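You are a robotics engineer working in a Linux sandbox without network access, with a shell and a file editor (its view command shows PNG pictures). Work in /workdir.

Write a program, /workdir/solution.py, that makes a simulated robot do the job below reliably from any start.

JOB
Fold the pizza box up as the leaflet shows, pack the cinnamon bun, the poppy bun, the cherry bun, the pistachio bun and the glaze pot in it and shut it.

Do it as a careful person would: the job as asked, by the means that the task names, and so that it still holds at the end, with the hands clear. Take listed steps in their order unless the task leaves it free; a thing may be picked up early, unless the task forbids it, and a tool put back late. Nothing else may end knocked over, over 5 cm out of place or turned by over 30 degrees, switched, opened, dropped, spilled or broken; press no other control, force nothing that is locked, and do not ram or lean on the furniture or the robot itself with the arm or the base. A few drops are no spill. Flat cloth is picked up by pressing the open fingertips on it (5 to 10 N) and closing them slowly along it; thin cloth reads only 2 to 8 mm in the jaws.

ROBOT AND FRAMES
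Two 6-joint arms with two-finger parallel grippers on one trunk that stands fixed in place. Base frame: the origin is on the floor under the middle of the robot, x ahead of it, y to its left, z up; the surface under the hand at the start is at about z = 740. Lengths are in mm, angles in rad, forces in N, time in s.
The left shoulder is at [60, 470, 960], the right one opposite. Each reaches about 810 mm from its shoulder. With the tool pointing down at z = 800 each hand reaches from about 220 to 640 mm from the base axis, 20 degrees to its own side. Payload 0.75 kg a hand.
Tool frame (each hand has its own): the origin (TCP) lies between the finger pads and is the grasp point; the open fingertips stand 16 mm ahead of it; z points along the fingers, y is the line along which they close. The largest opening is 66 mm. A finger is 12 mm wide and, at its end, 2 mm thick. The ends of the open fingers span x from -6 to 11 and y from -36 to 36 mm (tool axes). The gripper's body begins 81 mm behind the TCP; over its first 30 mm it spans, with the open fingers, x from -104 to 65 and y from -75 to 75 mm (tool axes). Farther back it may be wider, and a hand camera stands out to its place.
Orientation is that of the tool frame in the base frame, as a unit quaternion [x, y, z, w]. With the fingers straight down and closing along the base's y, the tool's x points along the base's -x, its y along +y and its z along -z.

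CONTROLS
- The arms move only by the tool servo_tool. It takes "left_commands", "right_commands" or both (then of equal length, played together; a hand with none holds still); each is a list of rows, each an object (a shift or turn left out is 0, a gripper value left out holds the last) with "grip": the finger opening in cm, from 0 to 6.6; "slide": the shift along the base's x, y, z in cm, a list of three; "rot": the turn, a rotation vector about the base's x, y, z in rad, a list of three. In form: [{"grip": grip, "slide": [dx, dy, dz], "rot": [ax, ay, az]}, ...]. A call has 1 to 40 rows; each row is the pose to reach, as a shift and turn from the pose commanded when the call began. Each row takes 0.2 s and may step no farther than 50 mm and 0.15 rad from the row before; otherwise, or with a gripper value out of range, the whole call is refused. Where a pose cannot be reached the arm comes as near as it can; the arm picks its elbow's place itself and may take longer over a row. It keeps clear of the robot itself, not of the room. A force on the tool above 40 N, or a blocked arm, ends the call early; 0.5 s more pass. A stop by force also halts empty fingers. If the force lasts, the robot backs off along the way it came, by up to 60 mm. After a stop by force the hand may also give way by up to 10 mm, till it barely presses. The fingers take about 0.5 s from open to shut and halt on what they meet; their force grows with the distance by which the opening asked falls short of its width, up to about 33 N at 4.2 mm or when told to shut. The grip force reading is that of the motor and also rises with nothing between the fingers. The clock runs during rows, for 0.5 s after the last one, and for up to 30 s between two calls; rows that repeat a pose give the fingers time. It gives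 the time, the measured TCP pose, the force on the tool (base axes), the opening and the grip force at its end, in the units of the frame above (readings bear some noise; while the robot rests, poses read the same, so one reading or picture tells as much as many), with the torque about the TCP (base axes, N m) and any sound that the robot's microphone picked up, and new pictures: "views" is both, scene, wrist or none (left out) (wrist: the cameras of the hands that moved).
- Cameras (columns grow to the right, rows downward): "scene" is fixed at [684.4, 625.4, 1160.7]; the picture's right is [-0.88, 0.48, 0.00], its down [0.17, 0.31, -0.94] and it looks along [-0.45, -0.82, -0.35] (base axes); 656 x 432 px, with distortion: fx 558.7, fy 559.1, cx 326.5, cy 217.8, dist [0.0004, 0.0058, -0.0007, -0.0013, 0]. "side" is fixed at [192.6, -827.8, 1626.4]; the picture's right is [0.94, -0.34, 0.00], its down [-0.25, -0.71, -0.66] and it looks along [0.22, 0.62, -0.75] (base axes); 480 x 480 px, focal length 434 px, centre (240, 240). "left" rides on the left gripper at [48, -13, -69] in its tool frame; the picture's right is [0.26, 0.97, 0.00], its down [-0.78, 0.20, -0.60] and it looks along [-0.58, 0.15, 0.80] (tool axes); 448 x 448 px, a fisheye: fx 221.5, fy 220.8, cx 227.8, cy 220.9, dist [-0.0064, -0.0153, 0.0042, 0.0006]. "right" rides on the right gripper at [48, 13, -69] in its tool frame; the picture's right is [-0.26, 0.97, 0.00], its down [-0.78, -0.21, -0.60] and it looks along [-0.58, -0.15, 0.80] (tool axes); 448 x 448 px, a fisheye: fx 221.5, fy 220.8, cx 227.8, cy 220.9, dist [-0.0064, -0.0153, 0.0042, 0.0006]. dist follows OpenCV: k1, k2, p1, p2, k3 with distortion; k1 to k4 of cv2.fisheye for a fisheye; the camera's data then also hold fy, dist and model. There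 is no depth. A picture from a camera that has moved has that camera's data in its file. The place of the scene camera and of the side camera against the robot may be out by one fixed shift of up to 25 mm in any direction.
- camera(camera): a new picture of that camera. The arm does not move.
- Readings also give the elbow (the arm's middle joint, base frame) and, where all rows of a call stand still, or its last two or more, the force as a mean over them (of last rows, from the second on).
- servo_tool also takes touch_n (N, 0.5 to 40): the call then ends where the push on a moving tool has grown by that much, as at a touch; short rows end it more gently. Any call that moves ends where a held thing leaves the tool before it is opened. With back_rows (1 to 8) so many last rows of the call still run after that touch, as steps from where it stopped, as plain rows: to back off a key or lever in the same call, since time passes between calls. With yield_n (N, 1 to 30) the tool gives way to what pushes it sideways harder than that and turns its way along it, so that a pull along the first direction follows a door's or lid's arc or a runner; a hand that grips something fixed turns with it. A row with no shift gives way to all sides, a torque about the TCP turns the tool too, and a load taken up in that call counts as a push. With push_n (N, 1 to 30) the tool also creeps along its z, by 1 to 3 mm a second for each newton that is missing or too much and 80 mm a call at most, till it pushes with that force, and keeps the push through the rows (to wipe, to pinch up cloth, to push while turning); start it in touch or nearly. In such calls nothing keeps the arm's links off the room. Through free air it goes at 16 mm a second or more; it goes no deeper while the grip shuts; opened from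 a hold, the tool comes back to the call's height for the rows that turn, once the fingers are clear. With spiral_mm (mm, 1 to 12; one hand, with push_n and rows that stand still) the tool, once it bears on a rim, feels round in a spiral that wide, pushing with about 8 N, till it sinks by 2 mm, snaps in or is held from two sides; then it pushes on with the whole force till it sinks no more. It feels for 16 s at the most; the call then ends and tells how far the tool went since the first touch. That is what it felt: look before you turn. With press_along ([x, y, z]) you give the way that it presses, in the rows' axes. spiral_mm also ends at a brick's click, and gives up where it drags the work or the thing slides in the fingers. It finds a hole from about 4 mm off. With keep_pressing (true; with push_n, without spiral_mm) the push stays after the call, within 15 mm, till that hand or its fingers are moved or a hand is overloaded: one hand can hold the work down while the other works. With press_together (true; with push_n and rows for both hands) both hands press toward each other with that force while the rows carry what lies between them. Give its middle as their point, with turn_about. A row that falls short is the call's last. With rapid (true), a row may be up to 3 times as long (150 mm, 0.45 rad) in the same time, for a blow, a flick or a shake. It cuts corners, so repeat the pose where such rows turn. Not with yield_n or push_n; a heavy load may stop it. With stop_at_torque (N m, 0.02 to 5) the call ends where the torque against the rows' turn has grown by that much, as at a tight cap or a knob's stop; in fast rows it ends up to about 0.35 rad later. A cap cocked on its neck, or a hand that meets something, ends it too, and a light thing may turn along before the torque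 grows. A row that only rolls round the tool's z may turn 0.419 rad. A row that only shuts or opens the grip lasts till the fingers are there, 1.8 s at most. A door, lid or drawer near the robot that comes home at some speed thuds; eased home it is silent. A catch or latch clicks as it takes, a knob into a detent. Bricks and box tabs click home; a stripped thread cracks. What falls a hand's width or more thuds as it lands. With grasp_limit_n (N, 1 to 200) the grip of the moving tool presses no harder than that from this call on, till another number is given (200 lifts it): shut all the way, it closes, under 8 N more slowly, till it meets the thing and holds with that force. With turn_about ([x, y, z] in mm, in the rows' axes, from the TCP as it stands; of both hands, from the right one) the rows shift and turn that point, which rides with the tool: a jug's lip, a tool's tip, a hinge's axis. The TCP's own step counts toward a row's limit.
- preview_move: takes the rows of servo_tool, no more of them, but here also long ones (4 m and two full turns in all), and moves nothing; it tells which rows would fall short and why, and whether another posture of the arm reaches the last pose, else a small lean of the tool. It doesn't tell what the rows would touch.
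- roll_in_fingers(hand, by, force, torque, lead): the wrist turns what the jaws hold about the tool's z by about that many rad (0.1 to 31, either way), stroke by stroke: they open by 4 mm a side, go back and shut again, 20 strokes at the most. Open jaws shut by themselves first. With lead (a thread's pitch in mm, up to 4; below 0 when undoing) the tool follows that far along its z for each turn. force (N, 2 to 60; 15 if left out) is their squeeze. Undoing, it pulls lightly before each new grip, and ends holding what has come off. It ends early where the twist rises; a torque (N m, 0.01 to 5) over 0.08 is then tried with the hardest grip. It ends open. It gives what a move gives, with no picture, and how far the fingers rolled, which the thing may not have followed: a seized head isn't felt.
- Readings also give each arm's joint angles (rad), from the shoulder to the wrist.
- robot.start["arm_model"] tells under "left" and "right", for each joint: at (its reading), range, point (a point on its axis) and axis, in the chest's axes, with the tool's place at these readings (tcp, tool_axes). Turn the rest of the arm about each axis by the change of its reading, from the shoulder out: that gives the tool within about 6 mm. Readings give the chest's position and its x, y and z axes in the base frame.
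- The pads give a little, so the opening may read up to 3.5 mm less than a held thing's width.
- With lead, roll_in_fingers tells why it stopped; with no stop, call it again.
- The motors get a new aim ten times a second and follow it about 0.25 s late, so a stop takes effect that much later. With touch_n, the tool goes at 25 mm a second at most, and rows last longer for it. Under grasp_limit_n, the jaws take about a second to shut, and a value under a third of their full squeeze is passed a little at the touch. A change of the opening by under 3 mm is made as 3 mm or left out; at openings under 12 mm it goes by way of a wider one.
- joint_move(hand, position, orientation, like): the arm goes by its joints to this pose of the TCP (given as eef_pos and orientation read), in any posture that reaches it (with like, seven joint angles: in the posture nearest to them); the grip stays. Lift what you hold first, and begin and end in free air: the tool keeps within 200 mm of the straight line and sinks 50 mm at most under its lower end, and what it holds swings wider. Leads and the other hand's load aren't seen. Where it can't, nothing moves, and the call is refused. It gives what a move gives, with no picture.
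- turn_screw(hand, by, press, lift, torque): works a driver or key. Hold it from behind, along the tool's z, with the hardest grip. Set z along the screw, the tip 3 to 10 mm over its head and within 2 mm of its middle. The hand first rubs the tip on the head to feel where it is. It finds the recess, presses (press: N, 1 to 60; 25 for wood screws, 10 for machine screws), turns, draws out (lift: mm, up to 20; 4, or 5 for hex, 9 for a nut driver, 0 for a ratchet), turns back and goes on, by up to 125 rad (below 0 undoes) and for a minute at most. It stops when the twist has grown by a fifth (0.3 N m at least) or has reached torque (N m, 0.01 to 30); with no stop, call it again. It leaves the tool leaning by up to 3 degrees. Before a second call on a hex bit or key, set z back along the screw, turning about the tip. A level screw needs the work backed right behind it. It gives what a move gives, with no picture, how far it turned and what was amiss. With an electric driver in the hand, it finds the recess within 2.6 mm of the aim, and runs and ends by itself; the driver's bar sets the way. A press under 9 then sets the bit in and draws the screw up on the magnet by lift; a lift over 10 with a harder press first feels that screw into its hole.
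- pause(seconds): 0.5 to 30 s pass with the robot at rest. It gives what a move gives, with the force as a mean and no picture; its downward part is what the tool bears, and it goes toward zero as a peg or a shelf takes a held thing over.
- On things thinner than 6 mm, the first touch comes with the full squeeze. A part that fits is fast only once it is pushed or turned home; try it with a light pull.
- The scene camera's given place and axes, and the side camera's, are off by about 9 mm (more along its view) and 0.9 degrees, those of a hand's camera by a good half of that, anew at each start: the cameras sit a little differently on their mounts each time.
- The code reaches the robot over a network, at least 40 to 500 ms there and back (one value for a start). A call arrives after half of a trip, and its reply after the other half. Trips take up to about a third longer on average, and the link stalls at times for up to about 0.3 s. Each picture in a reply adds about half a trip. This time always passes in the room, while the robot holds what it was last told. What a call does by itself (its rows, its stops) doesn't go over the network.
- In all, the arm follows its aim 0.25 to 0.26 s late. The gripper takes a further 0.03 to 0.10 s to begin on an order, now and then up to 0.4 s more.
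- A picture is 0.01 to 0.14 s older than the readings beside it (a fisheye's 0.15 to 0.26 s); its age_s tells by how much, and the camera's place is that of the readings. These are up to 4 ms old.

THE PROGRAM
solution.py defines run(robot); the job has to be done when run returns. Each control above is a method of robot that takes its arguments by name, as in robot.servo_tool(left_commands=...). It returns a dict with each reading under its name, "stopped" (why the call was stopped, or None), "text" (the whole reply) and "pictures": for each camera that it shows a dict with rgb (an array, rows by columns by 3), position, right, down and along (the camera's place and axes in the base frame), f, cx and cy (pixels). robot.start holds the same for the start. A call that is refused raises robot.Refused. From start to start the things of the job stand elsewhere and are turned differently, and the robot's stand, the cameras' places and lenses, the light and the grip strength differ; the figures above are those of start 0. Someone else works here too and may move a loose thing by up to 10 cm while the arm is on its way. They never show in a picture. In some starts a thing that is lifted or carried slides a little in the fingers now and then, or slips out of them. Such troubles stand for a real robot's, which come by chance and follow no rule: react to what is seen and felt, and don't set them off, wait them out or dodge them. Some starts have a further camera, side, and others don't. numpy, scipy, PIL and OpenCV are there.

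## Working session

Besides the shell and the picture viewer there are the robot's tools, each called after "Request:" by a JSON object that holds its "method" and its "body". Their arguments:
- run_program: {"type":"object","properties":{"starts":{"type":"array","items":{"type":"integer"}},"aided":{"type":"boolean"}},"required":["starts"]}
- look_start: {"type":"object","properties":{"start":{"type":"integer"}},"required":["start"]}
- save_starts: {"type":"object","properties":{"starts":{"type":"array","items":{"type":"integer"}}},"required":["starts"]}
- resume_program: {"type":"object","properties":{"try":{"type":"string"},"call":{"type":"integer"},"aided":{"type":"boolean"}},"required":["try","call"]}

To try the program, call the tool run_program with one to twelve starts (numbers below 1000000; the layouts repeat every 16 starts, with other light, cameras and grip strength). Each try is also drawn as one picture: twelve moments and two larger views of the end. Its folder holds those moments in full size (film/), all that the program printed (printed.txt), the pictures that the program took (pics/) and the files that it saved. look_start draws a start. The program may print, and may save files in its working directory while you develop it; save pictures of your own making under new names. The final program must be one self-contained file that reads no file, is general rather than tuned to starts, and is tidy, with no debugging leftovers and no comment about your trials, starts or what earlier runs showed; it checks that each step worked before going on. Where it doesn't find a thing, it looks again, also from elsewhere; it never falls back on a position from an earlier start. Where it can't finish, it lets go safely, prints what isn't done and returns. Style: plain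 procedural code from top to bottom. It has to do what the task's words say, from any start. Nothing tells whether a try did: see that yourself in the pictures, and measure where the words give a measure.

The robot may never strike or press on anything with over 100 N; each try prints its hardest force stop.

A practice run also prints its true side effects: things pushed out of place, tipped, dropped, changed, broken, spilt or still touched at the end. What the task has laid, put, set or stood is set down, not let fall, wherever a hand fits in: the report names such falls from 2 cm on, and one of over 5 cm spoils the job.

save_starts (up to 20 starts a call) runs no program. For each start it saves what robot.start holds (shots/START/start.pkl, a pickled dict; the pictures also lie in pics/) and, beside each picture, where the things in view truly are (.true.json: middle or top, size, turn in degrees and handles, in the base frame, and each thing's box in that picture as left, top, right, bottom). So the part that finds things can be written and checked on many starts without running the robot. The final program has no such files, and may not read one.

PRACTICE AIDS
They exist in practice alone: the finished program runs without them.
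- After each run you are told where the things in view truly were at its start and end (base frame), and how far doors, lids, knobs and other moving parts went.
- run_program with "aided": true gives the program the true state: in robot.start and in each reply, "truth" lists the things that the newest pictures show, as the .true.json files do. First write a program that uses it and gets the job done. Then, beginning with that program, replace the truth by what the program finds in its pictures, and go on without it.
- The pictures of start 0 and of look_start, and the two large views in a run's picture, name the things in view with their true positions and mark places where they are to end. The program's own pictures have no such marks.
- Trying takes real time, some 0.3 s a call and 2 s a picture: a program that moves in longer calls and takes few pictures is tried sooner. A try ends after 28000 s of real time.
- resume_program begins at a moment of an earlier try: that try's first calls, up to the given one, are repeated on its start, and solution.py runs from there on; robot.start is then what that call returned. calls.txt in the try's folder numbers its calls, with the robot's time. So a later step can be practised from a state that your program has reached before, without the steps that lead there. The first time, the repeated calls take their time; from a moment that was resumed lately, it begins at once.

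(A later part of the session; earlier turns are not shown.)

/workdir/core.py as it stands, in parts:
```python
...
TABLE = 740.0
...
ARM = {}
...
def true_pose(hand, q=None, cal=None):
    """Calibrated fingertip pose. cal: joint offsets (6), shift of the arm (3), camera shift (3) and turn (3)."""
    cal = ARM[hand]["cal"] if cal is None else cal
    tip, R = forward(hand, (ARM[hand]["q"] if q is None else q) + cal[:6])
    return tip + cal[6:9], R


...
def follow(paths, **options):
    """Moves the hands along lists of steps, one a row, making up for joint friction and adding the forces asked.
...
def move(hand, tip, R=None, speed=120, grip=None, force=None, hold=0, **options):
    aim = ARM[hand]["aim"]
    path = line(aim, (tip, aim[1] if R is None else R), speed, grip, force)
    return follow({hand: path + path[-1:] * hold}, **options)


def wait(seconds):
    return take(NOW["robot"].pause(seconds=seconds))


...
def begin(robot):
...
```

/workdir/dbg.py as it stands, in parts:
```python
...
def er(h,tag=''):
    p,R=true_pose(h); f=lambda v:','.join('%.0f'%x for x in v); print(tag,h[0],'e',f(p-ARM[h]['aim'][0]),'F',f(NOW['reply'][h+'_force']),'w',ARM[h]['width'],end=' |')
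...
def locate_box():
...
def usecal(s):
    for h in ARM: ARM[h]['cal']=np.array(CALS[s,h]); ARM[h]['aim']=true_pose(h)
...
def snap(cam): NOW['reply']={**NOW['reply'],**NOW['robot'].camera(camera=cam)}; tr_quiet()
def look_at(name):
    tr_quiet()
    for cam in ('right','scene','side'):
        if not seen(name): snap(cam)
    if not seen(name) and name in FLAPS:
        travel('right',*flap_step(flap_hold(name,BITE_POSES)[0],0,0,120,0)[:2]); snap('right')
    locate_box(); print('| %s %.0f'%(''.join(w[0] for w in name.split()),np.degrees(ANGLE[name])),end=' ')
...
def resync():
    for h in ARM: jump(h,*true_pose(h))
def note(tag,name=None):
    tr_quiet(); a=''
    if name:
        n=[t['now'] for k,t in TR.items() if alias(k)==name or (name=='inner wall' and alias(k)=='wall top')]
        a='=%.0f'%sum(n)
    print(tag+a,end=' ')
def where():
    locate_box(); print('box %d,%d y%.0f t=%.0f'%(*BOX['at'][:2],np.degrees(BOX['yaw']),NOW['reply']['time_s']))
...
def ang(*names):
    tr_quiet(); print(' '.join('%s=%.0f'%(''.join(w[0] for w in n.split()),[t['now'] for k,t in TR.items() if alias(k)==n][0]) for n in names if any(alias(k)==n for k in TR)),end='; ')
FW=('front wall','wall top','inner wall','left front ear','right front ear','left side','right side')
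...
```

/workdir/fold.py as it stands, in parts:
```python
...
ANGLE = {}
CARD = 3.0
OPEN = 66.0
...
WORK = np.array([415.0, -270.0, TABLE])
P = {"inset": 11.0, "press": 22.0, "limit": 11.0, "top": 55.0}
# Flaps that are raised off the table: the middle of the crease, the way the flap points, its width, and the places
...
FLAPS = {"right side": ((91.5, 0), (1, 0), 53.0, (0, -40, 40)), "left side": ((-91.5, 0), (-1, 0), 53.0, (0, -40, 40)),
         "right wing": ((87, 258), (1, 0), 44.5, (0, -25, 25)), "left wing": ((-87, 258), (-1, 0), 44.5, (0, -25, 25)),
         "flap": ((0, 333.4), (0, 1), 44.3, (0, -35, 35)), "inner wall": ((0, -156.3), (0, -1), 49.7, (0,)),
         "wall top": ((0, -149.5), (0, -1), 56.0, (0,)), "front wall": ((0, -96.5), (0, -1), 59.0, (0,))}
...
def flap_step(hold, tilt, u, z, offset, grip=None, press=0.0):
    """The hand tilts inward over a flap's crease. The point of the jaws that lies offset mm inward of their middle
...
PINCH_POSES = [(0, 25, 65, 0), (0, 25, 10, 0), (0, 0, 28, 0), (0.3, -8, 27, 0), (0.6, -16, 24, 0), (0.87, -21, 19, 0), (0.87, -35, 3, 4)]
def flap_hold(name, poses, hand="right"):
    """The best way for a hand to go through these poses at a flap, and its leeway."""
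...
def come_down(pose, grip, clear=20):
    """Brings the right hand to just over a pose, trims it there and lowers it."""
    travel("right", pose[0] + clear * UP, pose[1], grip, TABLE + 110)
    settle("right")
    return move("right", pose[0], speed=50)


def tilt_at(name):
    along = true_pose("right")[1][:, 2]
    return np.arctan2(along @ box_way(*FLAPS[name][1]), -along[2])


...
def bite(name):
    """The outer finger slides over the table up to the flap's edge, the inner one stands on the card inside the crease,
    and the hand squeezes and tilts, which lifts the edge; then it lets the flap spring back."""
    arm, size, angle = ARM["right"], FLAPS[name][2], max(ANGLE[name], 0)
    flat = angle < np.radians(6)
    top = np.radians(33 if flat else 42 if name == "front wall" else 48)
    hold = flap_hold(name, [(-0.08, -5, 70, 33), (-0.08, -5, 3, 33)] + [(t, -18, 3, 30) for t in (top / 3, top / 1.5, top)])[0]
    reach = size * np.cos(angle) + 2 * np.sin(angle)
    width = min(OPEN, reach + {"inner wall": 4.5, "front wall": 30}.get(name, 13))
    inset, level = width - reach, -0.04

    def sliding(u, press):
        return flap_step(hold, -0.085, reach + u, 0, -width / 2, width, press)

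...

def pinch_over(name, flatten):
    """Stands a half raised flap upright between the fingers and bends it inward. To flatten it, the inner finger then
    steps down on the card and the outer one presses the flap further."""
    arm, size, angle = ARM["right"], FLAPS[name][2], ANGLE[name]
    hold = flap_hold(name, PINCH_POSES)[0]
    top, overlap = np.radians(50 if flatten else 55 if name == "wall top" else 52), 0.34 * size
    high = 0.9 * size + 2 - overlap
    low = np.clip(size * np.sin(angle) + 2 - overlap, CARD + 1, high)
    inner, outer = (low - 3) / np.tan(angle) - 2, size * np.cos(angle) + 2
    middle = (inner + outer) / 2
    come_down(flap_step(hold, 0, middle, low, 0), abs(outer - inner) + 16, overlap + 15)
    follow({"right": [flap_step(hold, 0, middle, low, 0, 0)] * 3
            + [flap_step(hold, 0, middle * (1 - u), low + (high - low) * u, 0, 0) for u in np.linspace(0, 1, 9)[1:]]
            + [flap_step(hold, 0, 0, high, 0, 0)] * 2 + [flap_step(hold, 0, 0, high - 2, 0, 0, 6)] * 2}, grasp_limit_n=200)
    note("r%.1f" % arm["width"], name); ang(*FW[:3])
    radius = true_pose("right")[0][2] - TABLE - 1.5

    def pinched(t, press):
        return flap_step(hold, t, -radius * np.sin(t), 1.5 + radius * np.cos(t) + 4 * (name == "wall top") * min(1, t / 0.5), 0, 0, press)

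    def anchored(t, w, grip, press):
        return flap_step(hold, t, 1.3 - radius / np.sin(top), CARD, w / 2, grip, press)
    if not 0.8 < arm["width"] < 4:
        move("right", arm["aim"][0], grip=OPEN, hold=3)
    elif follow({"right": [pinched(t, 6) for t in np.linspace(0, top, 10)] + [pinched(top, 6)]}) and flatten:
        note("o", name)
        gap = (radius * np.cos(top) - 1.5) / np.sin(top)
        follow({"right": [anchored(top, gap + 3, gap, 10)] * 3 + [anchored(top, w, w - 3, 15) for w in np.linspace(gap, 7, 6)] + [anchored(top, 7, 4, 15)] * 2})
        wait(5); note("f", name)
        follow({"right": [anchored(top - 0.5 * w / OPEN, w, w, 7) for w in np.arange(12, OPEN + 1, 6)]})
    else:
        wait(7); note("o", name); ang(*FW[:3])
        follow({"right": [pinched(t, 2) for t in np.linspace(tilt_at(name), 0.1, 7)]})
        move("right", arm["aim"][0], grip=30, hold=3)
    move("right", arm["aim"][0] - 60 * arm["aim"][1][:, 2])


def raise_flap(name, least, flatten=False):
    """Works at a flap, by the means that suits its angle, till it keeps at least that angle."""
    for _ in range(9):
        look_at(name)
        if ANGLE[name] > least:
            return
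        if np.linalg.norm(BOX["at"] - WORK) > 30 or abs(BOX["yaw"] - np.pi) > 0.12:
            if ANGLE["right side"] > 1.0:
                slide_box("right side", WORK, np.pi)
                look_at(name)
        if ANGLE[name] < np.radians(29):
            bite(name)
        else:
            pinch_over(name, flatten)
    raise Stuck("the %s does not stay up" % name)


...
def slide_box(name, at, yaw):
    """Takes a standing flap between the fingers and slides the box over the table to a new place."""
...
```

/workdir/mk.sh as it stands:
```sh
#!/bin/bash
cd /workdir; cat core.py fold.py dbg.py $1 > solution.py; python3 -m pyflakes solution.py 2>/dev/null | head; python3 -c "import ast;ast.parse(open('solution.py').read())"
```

Request:
{"method": "resume_program", "body": {"try": "048_start3", "call": 302, "aided": true}}

```text
start 3: the program ran to its end; ended at 743 s after 31 calls; force stops 0; side effects: bun box is still touched; picture: runs/049_start3/film.png
truly, at the start (base frame, mm): pizza box middle [392.0, -210.0, 741.0], turned -167.0 degrees; cinnamon bun middle [327.0, 106.0, 762.0]; pizza box inside top [392.0, -212.0, 743.0], turned -167.0 degrees; poppy bun middle [328.0, 196.0, 762.0]; cherry bun middle [418.0, 105.0, 762.0]; pistachio bun middle [418.0, 195.0, 762.0]; glaze pot middle [507.0, 105.0, 764.0], turned -90.0 degrees; dark serving board middle [418.0, 150.0, 745.0], turned -90.0 degrees; pizza box right side middle [277.0, -237.0, 741.0], turned to 0.0 degrees (shut 90.0, open 0.0); pizza box right front ear middle [249.0, -118.0, 741.0], turned to -0.0 degrees (shut 90.0, open 0.0); pizza box inner wall middle [350.0, -33.0, 741.0], turned to 0.0 degrees (shut 90.0, open 0.0); pizza box front wall middle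 [364.0, -90.0, 741.0], turned to -0.0 degrees (shut 90.0, open 0.0); pizza box wall top middle [357.0, -61.0, 741.0], turned to -0.0 degrees (shut 90.0, open 0.0); pizza box right back ear middle [305.0, -357.0, 741.0], turned to 0.0 degrees (shut 90.0, open 0.0); pizza box left front ear middle [479.0, -64.0, 741.0], turned to -0.0 degrees (shut 90.0, open 0.0); pizza box left side middle [507.0, -183.0, 741.0], turned to 0.0 degrees (shut 90.0, open 0.0)
truly, at the end (base frame, mm): pizza box middle [400.0, -76.0, 741.0], turned 178.0 degrees; cinnamon bun middle [327.0, 106.0, 762.0]; pizza box inside top [400.0, -78.0, 743.0], turned 178.0 degrees; poppy bun middle [328.0, 196.0, 762.0]; cherry bun middle [418.0, 104.0, 762.0]; pistachio bun middle [418.0, 195.0, 762.0]; glaze pot middle [507.0, 105.0, 764.0], turned -90.0 degrees; pizza box inner wall middle [403.0, 28.0, 796.0], turned to 74.1 degrees (shut 90.0, open 0.0); pizza box wall top middle [404.0, 53.0, 786.0], turned to 41.0 degrees (shut 90.0, open 0.0); pizza box front wall middle [403.0, 37.0, 762.0], turned to 51.0 degrees (shut 90.0, open 0.0); pizza box left side middle [493.0, -79.0, 768.0], turned to 87.3 degrees (shut 90.0, open 0.0); pizza box left front ear middle [466.0, 18.0, 769.0], turned to 85.1 degrees (shut 90.0, open 0.0); pizza box right side middle [306.0, -74.0, 768.0], turned to 84.7 degrees (shut 90.0, open 0.0); pizza box right front ear middle [338.0, 21.0, 771.0], turned to 85.8 degrees (shut 90.0, open 0.0); pizza box left back ear middle [461.0, -175.0, 769.0], turned to 83.5 degrees (shut 90.0, open 0.0); pizza box right back ear middle [332.0, -171.0, 771.0], turned to 82.8 degrees (shut 90.0, open 0.0)
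truly, parts that move: pizza box right side turns from 90 (shut) to 0 (open) degrees: 0 at the start, 0 to 92 on the way, 84.7 at the end; pizza box right front ear turns from 90 (shut) to 0 (open) degrees: -0 at the start, -0 to 99.7 on the way, 85.8 at the end; pizza box inner wall turns from 90 (shut) to 0 (open) degrees: 0 at the start, 0 to 128.1 on the way, 74.1 at the end; pizza box front wall turns from 90 (shut) to 0 (open) degrees: -0 at the start, -0 to 90 on the way, 51 at the end; pizza box wall top turns from 90 (shut) to 0 (open) degrees: -0 at the start, -0 to 109.6 on the way, 41 at the end; pizza box right back ear turns from 90 (shut) to 0 (open) degrees: 0 at the start, 0 to 83.1 on the way, 82.8 at the end; pizza box left front ear turns from 90 (shut) to 0 (open) degrees: -0 at the start, -0 to 96.4 on the way, 85.1 at the end; pizza box left side turns from 90 (shut) to 0 (open) degrees: 0 at the start, 0 to 90 on the way, 87.3 at the end
box 400,-78 y179 t=695
 l e 1,-6,11 F 3,-8,12 w 46.8 | t=724  box 401,-78,741 y178 iw=111 wt=12 fw=81 lfe=89 rfe=98 ls=88 rs=92 lbe=84 rbe=83 
 l e 1,-6,21 F -3,2,23 w 43.1 | t=727  box 401,-78,741 y178 iw=122 wt=3 fw=87 
 l e 2,-8,20 F 4,-8,9 w 42.3 |24.8  t=728  box 401,-78,741 y178 iw=123 wt=5 rfe=97 
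 l e 1,-10,19 F 7,-11,7 w 41.7 |29.2  t=730  box 401,-78,741 y178 iw=124 rfe=96 
 l e 1,-10,17 F 12,-18,4 w 40.9 |26.8  t=732  box 401,-78,741 y178 wt=6 fw=86 rfe=95 
 l e 1,-12,16 F 11,-18,2 w 40.3 |25.7  t=733  box 401,-78,741 y178 wt=8 rfe=94 
 l e -0,-12,13 F 12,-22,1 w 38.9 |27.4  t=735  box 400,-76,741 y179 iw=126 fw=87 rfe=93 ls=89 
 l e -1,-11,12 F 6,-14,0 w 37.0 |27.3  t=736  box 399,-75,741 y179 iw=128 fw=88 wt=10 
 l e 1,1,-3 F -9,10,12 w 8.1 | t=739  box 400,-76,741 y178 fw=90 iw=109 wt=71 lfe=90 rfe=90 rs=89 
 t=741  box 400,-76,741 y178 wt=69 
 t=743  box 400,-76,741 y178 iw=74 wt=41 fw=51 ls=87 lfe=85 rs=85 rfe=86
```

```bash
cd /workdir
python3 - <<'E'
s=open('fold.py').read()
a=s.index('def pinch_over('); b=s.index('def raise_flap(')
new='''def pinch_over(name, flatten):
    """Stands a half raised flap up between the fingers and bends it inward. To flatten it, the inner finger then
    steps down on the card and the outer one presses the flap further. The wall top is taken aslant and pressed down hard,
    which passes the rest of the bend on to its second crease."""
    arm, size, double = ARM["right"], FLAPS[name][2], name == "wall top"
    first, top, press = (-P["first"], np.radians(55), 22) if double else (0.0, np.radians(50 if flatten else 52), 6)
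    hold = flap_hold(name, PINCH_POSES + [(first, 40, 20, 0)])[0]
    angle, overlap = ANGLE[name] - first, 0.34 * size

    def around(t, u, z, grip=None, push=0.0, out=0.0, up=1.5):
        return flap_step(hold, t, out + u * np.cos(t) - z * np.sin(t), up + u * np.sin(t) + z * np.cos(t), 0, grip, push)
    outer, high = size * np.cos(angle) + 2, 0.9 * size - overlap
    low = np.clip(size * np.sin(angle) - overlap, 2.5 - (outer + 8) * np.tan(first), high)
    inner = (low - 1.5) / np.tan(angle) - 2
    middle = (inner + outer) / 2
    come_down(around(first, middle, low), abs(outer - inner) + 16, overlap + 15)
    follow({"right": [around(first, middle, low, 0)] * 3
            + [around(first, middle * (1 - u), low + (high - low) * u, 0) for u in np.linspace(0, 1, 9)[1:]]
            + [around(first, 0, high, 0)] * 2 + [around(first, 0, high - 2, 0, 6)] * 2}, grasp_limit_n=200)
    note("r%.1f" % arm["width"], name); ang(*FW[:3])
    radius = (true_pose("right")[0][2] - TABLE - 1.5) / np.cos(first)

    def pinched(t, push):
        if double:
            return around(t, 0, radius - 6.8, 0, push, 3.5 + 4 * (t - first), 7)
        return around(t, 0, radius, 0, push)

    def anchored(t, w, grip, push):
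        return flap_step(hold, t, 1.3 - radius / np.sin(top), CARD, w / 2, grip, push)
    if not 0.8 < arm["width"] < 4:
        move("right", arm["aim"][0], grip=OPEN, hold=3)
    elif follow({"right": [pinched(first, press)] * 2 + [pinched(t, press) for t in np.linspace(first, top, 13)] + [pinched(top, press)]}) and flatten:
        note("o", name)
        gap = (radius * np.cos(top) - 1.5) / np.sin(top)
        follow({"right": [anchored(top, gap + 3, gap, 10)] * 3 + [anchored(top, w, w - 3, 15) for w in np.linspace(gap, 7, 6)] + [anchored(top, 7, 4, 15)] * 2})
        wait(5); note("f", name)
        follow({"right": [anchored(top - 0.5 * w / OPEN, w, w, 7) for w in np.arange(12, OPEN + 1, 6)]})
    else:
        wait(7); note("o", name); ang(*FW[:3]); er("right")
        follow({"right": [pinched(t, 2) for t in np.linspace(tilt_at(name), 0.1, 7)]})
        move("right", arm["aim"][0], grip=30, hold=3)
    move("right", arm["aim"][0] - 60 * arm["aim"][1][:, 2])


'''
s=s[:a]+new+s[b:]
s=s.replace('''        if ANGLE[name] < np.radians(29):''','''        if ANGLE[name] < np.radians(17 if name == "wall top" else 29):''')
s=s.replace('''top = np.radians(33 if flat else 42''','''top = np.radians(33 if flat or name == "wall top" else 42''').replace('"top": 55.0}','"top": 58.5, "first": 0.33}')
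open('fold.py','w').write(s)
E
cat > tmp/r.py <<'E'
def run(robot):
    begin(robot); usecal(3); resync(); snap('scene'); snap('right'); locate_box(); where()
    raise_flap('wall top',np.radians(65)); ang(*FW); where()
    for i in range(5):
        look_at('front wall')
        if ANGLE['front wall']>np.radians(28): break
        bite('front wall'); where()
    slide_box('right side',np.array([400,-75,TABLE]),np.pi); ang(*FW); where()
    snap('scene')
E
./mk.sh tmp/r.py
```

```text
(no output)
```

Request:
{"method": "resume_program", "body": {"try": "040_start3", "call": 196, "aided": true}}

```text
start 3: the program ran to its end; ended at 741 s after 125 calls; force stops 0; side effects: none; picture: runs/050_start3/film.png
truly, at the start (base frame, mm): pizza box middle [392.0, -210.0, 741.0], turned -167.0 degrees; cinnamon bun middle [327.0, 106.0, 762.0]; pizza box inside top [392.0, -212.0, 743.0], turned -167.0 degrees; poppy bun middle [328.0, 196.0, 762.0]; cherry bun middle [418.0, 105.0, 762.0]; pistachio bun middle [418.0, 195.0, 762.0]; glaze pot middle [507.0, 105.0, 764.0], turned -90.0 degrees; dark serving board middle [418.0, 150.0, 745.0], turned -90.0 degrees; pizza box right side middle [277.0, -237.0, 741.0], turned to 0.0 degrees (shut 90.0, open 0.0); pizza box right front ear middle [249.0, -118.0, 741.0], turned to -0.0 degrees (shut 90.0, open 0.0); pizza box inner wall middle [350.0, -33.0, 741.0], turned to 0.0 degrees (shut 90.0, open 0.0); pizza box front wall middle [364.0, -90.0, 741.0], turned to -0.0 degrees (shut 90.0, open 0.0); pizza box wall top middle [357.0, -61.0, 741.0], turned to -0.0 degrees (shut 90.0, open 0.0); pizza box right back ear middle [305.0, -357.0, 741.0], turned to 0.0 degrees (shut 90.0,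 open 0.0); pizza box left front ear middle [479.0, -64.0, 741.0], turned to -0.0 degrees (shut 90.0, open 0.0); pizza box left side middle [507.0, -183.0, 741.0], turned to 0.0 degrees (shut 90.0, open 0.0)
truly, at the end (base frame, mm): pizza box middle [401.0, -77.0, 742.0], turned 178.0 degrees; cinnamon bun middle [327.0, 106.0, 762.0]; pizza box inside top [401.0, -79.0, 743.0], turned 178.0 degrees; poppy bun middle [328.0, 196.0, 762.0]; cherry bun middle [418.0, 105.0, 762.0]; pistachio bun middle [418.0, 195.0, 762.0]; glaze pot middle [507.0, 105.0, 764.0], turned -90.0 degrees; pizza box right side middle [305.0, -75.0, 768.0], turned to 82.0 degrees (shut 90.0, open 0.0); pizza box right front ear middle [337.0, 20.0, 772.0], turned to 85.7 degrees (shut 90.0, open 0.0); pizza box right back ear middle [331.0, -172.0, 772.0], turned to 82.9 degrees (shut 90.0, open 0.0); pizza box inner wall middle [404.0, 43.0, 800.0], turned to 78.0 degrees (shut 90.0, open 0.0); pizza box front wall middle [404.0, 39.0, 759.0], turned to 41.9 degrees (shut 90.0, open 0.0); pizza box wall top middle [405.0, 60.0, 780.0], turned to 17.8 degrees (shut 90.0, open 0.0); pizza box back wall middle [397.0, -201.0, 742.0], turned to -0.3 degrees (shut 90.0, open 0.0); pizza box left front ear middle [469.0, 17.0, 771.0], turned to 84.4 degrees (shut 90.0, open 0.0); pizza box left back ear middle [463.0, -176.0, 771.0], turned to 83.6 degrees (shut 90.0, open 0.0)
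truly, parts that move: pizza box right side turns from 90 (shut) to 0 (open) degrees: 0 at the start, 0 to 83 on the way, 82 at the end; pizza box right front ear turns from 90 (shut) to 0 (open) degrees: -0 at the start, -0 to 86.8 on the way, 85.7 at the end; pizza box inner wall turns from 90 (shut) to 0 (open) degrees: 0 at the start, -0.8 to 132.6 on the way, 78 at the end; pizza box front wall turns from 90 (shut) to 0 (open) degrees: -0 at the start, -0.2 to 75.7 on the way, 41.9 at the end; pizza box wall top turns from 90 (shut) to 0 (open) degrees: -0 at the start, -0 to 36.9 on the way, 17.8 at the end; pizza box right back ear turns from 90 (shut) to 0 (open) degrees: 0 at the start, 0 to 84.2 on the way, 82.9 at the end; pizza box left front ear turns from 90 (shut) to 0 (open) degrees: -0 at the start, -0 to 87.3 on the way, 84.4 at the end; pizza box left side turns from 90 (shut) to 0 (open) degrees: 0 at the start, 0 to 85.6 on the way, 84.1 at the end
box 414,-272 y177 t=442
| wt -0 g1.4 c-6 g0.5 t-14=4 fw=-0 wt=4 iw=-1; | wt 3 g0.5 c-0 g0.7 t-15=8 fw=-0 wt=8 iw=0; | wt 9 | wt 9 c-1 t-7=30 fw=-0 wt=30 iw=12; | wt 13 c-1 t-7=34 fw=-0 wt=34 iw=13; | wt 18 | wt 18 r2.0=37 fw=-0 wt=37 iw=34; o=16 fw=-0 wt=16 iw=133;  r e 1,-5,-5 F 0,-2,16 w 2.2 || wt 85 fw=-0 wt=16 iw=78 lfe=83 rfe=84 ls=86 rs=83; box 410,-275 y177 t=629
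| fw -0 g-0.5 g1.0 c-1 g-0.3 t-13=18 fw=18 wt=24 iw=94; box 407,-291 y177 t=658
| fw 9 c-1 t-5=53 fw=53 wt=19 iw=78; box 404,-304 y178 t=690
| fw 27 c-6 t-8=76 fw=76 wt=18 iw=78; box 403,-320 y178 t=725
| fw 42 fw=42 wt=18 iw=78 lfe=84 rfe=86 ls=84 rs=82; box 401,-77 y178 t=740
```

```bash
cd /workdir && ls
```

```text
cal1.py
cal1_lib.py
cal2.py
cam.py
core.py
dbg.py
fit0.py
fold.py
kin.py
lib0.py
mk.sh
mont.py
pics
pm.py
pr.sh
runs
shots
solution.py
start0
tmp
```

```bash
cd /workdir && cat core.py
```

```text
import re
import numpy as np
import cv2
from scipy.ndimage import map_coordinates, gaussian_filter1d
from scipy.optimize import least_squares
from scipy.spatial.transform import Rotation

TABLE = 740.0
UP = np.array([0.0, 0.0, 1.0])
TIP = 16.0
JOINT_LO = np.array([-3.054, -1.815, 0.035, -3.054, -1.832, -3.054])
JOINT_HI = np.array([3.054, 1.221, 3.106, 3.054, 2.199, 3.054])
JOINT_STIFFNESS = np.array([150.0, 260.0, 430.0, 62.0, 100.0, 14.0])
GEAR_LOSS = np.array([0.0, 0.35, 0.35, 0.0, 0.0, 0.0])
ARM = {}
NOW = {}


class Stuck(Exception):
    """The job can't be carried on."""


def unit(v):
    v = np.asarray(v, float)
    return v / np.linalg.norm(v)


def rot_x(a):
    return np.array([[1, 0, 0], [0, np.cos(a), -np.sin(a)], [0, np.sin(a), np.cos(a)]])


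def rot_y(a):
    return np.array([[np.cos(a), 0, np.sin(a)], [0, 1, 0], [-np.sin(a), 0, np.cos(a)]])


def rot_z(a):
    return np.array([[np.cos(a), -np.sin(a), 0], [np.sin(a), np.cos(a), 0], [0, 0, 1]])


def turn(rotvec):
    return Rotation.from_rotvec(rotvec).as_matrix()


def turn_between(R0, R1):
    return Rotation.from_matrix(R1 @ R0.T).as_rotvec()


def tool_axes(along, closing):
    z = unit(along)
    y = unit(np.asarray(closing, float) - z * (z @ closing))
    return np.column_stack([np.cross(y, z), y, z])


def forward(hand, q, jacobian=False):
    """Fingertip pose of an ideal arm at the joint angles q."""
    s = -1 if hand == "left" else 1
    shoulder = np.array([60.0, -470.0 * s, 960.0])
    R1 = rot_z(s * q[0])
    R2 = R1 @ rot_y(q[1])
    elbow = shoulder + R2 @ [59.7, 0, 300]
    R3 = R2 @ rot_y(q[2])
    wrist = elbow + 300 * R3[:, 2]
    R4 = R3 @ rot_z(s * q[3])
    R = R4 @ rot_y(q[4]) @ rot_z(s * q[5])
    tip = wrist + (199.7 + TIP) * R[:, 2]
    if not jacobian:
        return tip, R
    axes = np.array([s * UP, R1[:, 1], R1[:, 1], s * R3[:, 2], R4[:, 1], s * R[:, 2]])
    return np.cross(axes, tip - np.array([shoulder, shoulder, elbow, wrist, wrist, wrist])).T


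def inverse(hand, tip, R):
    """Joint angles of an ideal arm for a fingertip pose, or None beyond its reach."""
    s = -1 if hand == "left" else 1
    w = tip - (199.7 + TIP) * R[:, 2] - [60.0, -470.0 * s, 960.0]
    upper, fore, kink = np.hypot(59.7, 300), 300.0, np.arctan2(59.7, 300)
    c = (w @ w - upper ** 2 - fore ** 2) / (2 * upper * fore)
    if abs(c) > 1:
        return None
    bend, heading = np.arccos(c), np.arctan2(w[1], w[0])
    q2 = np.arctan2(np.hypot(w[0], w[1]), w[2]) - np.arctan2(fore * np.sin(bend), upper + fore * c) - kink
    M = (rot_z(heading) @ rot_y(q2 + bend + kink)).T @ R
    return np.array([s * heading, q2, bend + kink, s * np.arctan2(M[1, 2], M[0, 2]),
                     np.arccos(np.clip(M[2, 2], -1, 1)), s * np.arctan2(M[2, 1], -M[2, 0])])


def true_pose(hand, q=None, cal=None):
    """Calibrated fingertip pose. cal: joint offsets (6), shift of the arm (3), camera shift (3) and turn (3)."""
    cal = ARM[hand]["cal"] if cal is None else cal
    tip, R = forward(hand, (ARM[hand]["q"] if q is None else q) + cal[:6])
    return tip + cal[6:9], R


def joints_for(hand, tip, R):
    cal = ARM[hand]["cal"]
    q = inverse(hand, np.asarray(tip, float) - cal[6:9], R)
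    return None if q is None else q - cal[:6]


def reachable(hand, tip, R, margin=0.05):
    q = joints_for(hand, tip, R)
    return q is not None and q[4] > 0.2 and bool(((q > JOINT_LO + margin) & (q < JOINT_HI - margin)).all())


def joint_lag(q, side):
    """Reading minus command that friction leaves; side is +1 for a joint that was rising, -1 for a falling one."""
    radius = 306 * np.sin(q[1] + 0.196) + 300 * np.sin(q[1] + q[2])
    rising = np.array([-3.0, 2.5, -2.0, -4.0, -4.5, -5.0])
    falling = np.array([2.5, np.clip(10 + 0.07 * radius, 25, 43), 13.0, 3.5, 6.0, 4.0])
    return (rising * (1 + side) + falling * (1 - side)) / 2000


def take(reply):
    NOW["reply"] = reply
    for hand, arm in ARM.items():
        arm["q"] = np.array(reply[hand + "_joint angles"], float)[[0, 1, 3, 4, 5, 6]]
        arm["width"] = reply[hand + "_grip_width"]
    return reply


def in_rows(poses):
    """Puts poses in between wherever a step from one to the next is too long for a row."""
    rows = {hand: [] for hand in poses}
    for i in range(len(next(iter(poses.values())))):
        ends = {hand: (poses[hand][i - 1] if i else ARM[hand]["sent"], poses[hand][i]) for hand in poses}
        parts = 1 + int(max(max(np.linalg.norm(b[0] - a[0]) / 48, np.linalg.norm(turn_between(a[1], b[1])) / 0.145) for a, b in ends.values()))
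        for hand, (a, b) in ends.items():
            rows[hand] += [(a[0] + (b[0] - a[0]) * u, turn(turn_between(a[1], b[1]) * u) @ a[1], b[2]) for u in np.arange(1, parts + 1) / parts]
    return rows


def send(commands, carrying=False, **options):
    """Plays equally long lists of (joint command, opening) for one or both hands and tells whether they ran to the end.
    Card that yields in the jaws reads as a lost hold, which counts only while something is carried."""
    rows = {hand: [forward(hand, q) + (grip,) for q, grip in steps] for hand, steps in commands.items()}
    rows = {hand: [(tip - TIP * R[:, 2], R, grip) for tip, R, grip in poses] for hand, poses in rows.items()}
    while all(rows.values()):
        rows, call, done = in_rows(rows), dict(options), 40
        for hand, poses in rows.items():
            p0, R0 = ARM[hand]["sent"]
            call[hand + "_commands"] = [{"slide": ((p - p0) / 10).tolist(), "rot": turn_between(R0, R).tolist(), "grip": grip / 10}
                                        for p, R, grip in poses[:40]]
            ARM[hand]["sent"] = poses[:40][-1][:2]
        reply = take(NOW["robot"].servo_tool(**call))
        short = [hand for hand in rows if reply["stopped"] or hand + " hand out of reach" in reply["text"]]
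        for hand in short:
            ARM[hand]["sent"] = np.array(reply[hand + "_eef_pos"], float), Rotation.from_quat(reply[hand + "_orientation"]).as_matrix()
        yielded = re.search(r"stopped in row (\d+).*held thing left", reply["text"])
        if yielded and not carrying:
            debug("~", end="")
            done = min(int(yielded.group(1)), len(next(iter(rows.values()))) - 1)
        elif short:
            debug("SHORT", [l[:110] for l in reply["text"].split("\n") if "out of reach" in l or "stopped" in l])
            for hand in short:
                ARM[hand]["aim"], ARM[hand]["trim"] = true_pose(hand), np.zeros(6)
            return False
        rows = {hand: poses[done:] for hand, poses in rows.items()}
    return True


def step(tip, R, grip=None, force=None):
    return np.asarray(tip, float), R, grip, force


def follow(paths, **options):
    """Moves the hands along lists of steps, one a row, making up for joint friction and adding the forces asked.
    The fingers answer sooner than the arm, so they get their orders a row later."""
    count = max(len(path) + (path[-1][2] not in (None, path[-2][2] if len(path) > 1 else ARM[hand]["grip"])) for hand, path in paths.items())
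    commands = {}
    for hand, path in paths.items():
        arm = ARM[hand]
        before = joints_for(hand, *arm["aim"])
        before = arm["q"] if before is None else before
        commands[hand] = []
        for tip, R, grip, force in path + path[-1:] * (count - len(path)):
            q = joints_for(hand, tip, R)
            if q is None:
                raise Stuck("a place is out of the %s hand's reach" % hand)
            arm["side"] = np.clip(arm["side"] + (q - before) / 0.0015, -1, 1)
            arm["trim"] = arm["trim"] * np.exp(-np.abs(q - before) / 0.03)
            command = q - joint_lag(q, arm["side"]) + arm["trim"]
            if force is not None:
                command = command + forward(hand, q, True).T @ force / 1000 / JOINT_STIFFNESS * (1 - GEAR_LOSS * arm["side"])
            commands[hand].append((command, arm["grip"]))
            arm["grip"] = arm["grip"] if grip is None else float(np.clip(grip, 0, 66))
            before = q
        arm["aim"] = path[-1][:2]
    return send(commands, **options)


def line(start, end, speed=120, grip=None, force=None):
    """Steps from one pose to another at about that many mm a second."""
    (p0, R0), (p1, R1) = start[:2], end[:2]
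    p1, spin = np.asarray(p1, float), turn_between(R0, R1)
    count = int(np.ceil(max(np.linalg.norm(p1 - p0) / (0.2 * speed), np.linalg.norm(spin) / min(0.125, speed / 600), 0.5)))
    return [step(p0 + (p1 - p0) * u, turn(spin * u) @ R0, grip, force) for u in np.arange(1, count + 1) / count]


def move(hand, tip, R=None, speed=120, grip=None, force=None, hold=0, **options):
    aim = ARM[hand]["aim"]
    path = line(aim, (tip, aim[1] if R is None else R), speed, grip, force)
    return follow({hand: path + path[-1:] * hold}, **options)


def wait(seconds):
    return take(NOW["robot"].pause(seconds=seconds))


def settle(hand, tolerance=1.2, tries=3):
    """In free air, trims the joint commands till the fingertips are at their aim."""
    arm = ARM[hand]
    for _ in range(tries):
        if np.linalg.norm(true_pose(hand)[0] - arm["aim"][0]) < tolerance:
            break
        miss = joints_for(hand, *arm["aim"]) - arm["q"]
        off = np.abs(miss) > 0.0012
        onward = off & (miss * arm["side"] > 0)
        arm["trim"] = np.where(onward, arm["trim"] + np.clip(miss, -0.02, 0.02), np.where(off, 0, arm["trim"]))
        arm["side"] = np.where(off, np.sign(miss), arm["side"])
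        follow({hand: [step(*arm["aim"])] * 2})
    return np.linalg.norm(true_pose(hand)[0] - arm["aim"][0])


def jump(hand, tip, R):
    """Goes by the joints to a pose in free air; the commanded pose is known exactly afterwards."""
    arm = ARM[hand]
    q = joints_for(hand, tip, R)
    arm["side"], arm["trim"] = np.sign(q - arm["q"]), np.zeros(6)
    command = q - joint_lag(q, arm["side"])
    p, Rc = forward(hand, command)
    p = p - TIP * Rc[:, 2]
    take(NOW["robot"].joint_move(hand=hand, position=p.tolist(), orientation=Rotation.from_matrix(Rc).as_quat().tolist(),
                                 like=np.insert(command, 2, 0).tolist()))
    arm["sent"], arm["aim"] = (p, Rc), (np.asarray(tip, float), R)


def begin(robot):
    NOW["robot"] = robot
    for hand in ("left", "right"):
        ARM[hand] = {"cal": np.zeros(15), "side": np.zeros(6), "trim": np.zeros(6), "grip": 66.0}
    take(robot.start)
    for hand, arm in ARM.items():
        arm["aim"] = true_pose(hand)
        arm["sent"] = (arm["aim"][0] - TIP * arm["aim"][1][:, 2], arm["aim"][1])


HAND_POINTS = np.array([[x, y, z] for x in (-20, 20) for y in (-77, 77) for z in (-89, -118)]
                       + [[64, y, z] for y in (-30, 30) for z in (-84, -110)]
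                       + [[-106, y, z] for y in (-25, 25) for z in (-110, -153)]
                       + [[x, y, -215] for x in (-45, 45) for y in (-45, 45)], float)


def leeway(hand, path):
    """How well a path can be followed: the least distance from a joint's end in rad, below zero if it can't."""
    least, before = 1.0, None
    for tip, R in (s[:2] for s in path):
        q = joints_for(hand, tip, R)
        if q is None or (before is not None and np.abs(q - before).max() > 2.0):
            return -1.0
        points = tip + HAND_POINTS @ R.T
        bench = np.maximum(points[:, 0] - 180, points[:, 2] - 845).min()
        least = min(least, (q - JOINT_LO).min() - 0.06, (JOINT_HI - q).min() - 0.06, q[4] - 0.25, bench / 100)
        before = q
    return least


def travel(hand, tip, R, grip=None, height=TABLE + 130):
    """Up, across at a safe height and down to a pose in free air."""
    here, there = ARM[hand]["aim"], np.asarray(tip, float)
    over = np.r_[there[:2], max(height, there[2])]
    up = np.r_[here[0][:2], max(height, here[0][2])]
    if up[2] > here[0][2] + 1:
        move(hand, up, speed=150)
    across = line((up, here[1]), (over, R), 220, grip)
    if np.linalg.norm(turn_between(here[1], R)) < 1.0 and leeway(hand, across) > -0.04:
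        follow({hand: across + line((over, R), (there, R), 150, grip)})
    else:
        jump(hand, over, R)
        move(hand, there, R, 150, grip)
```

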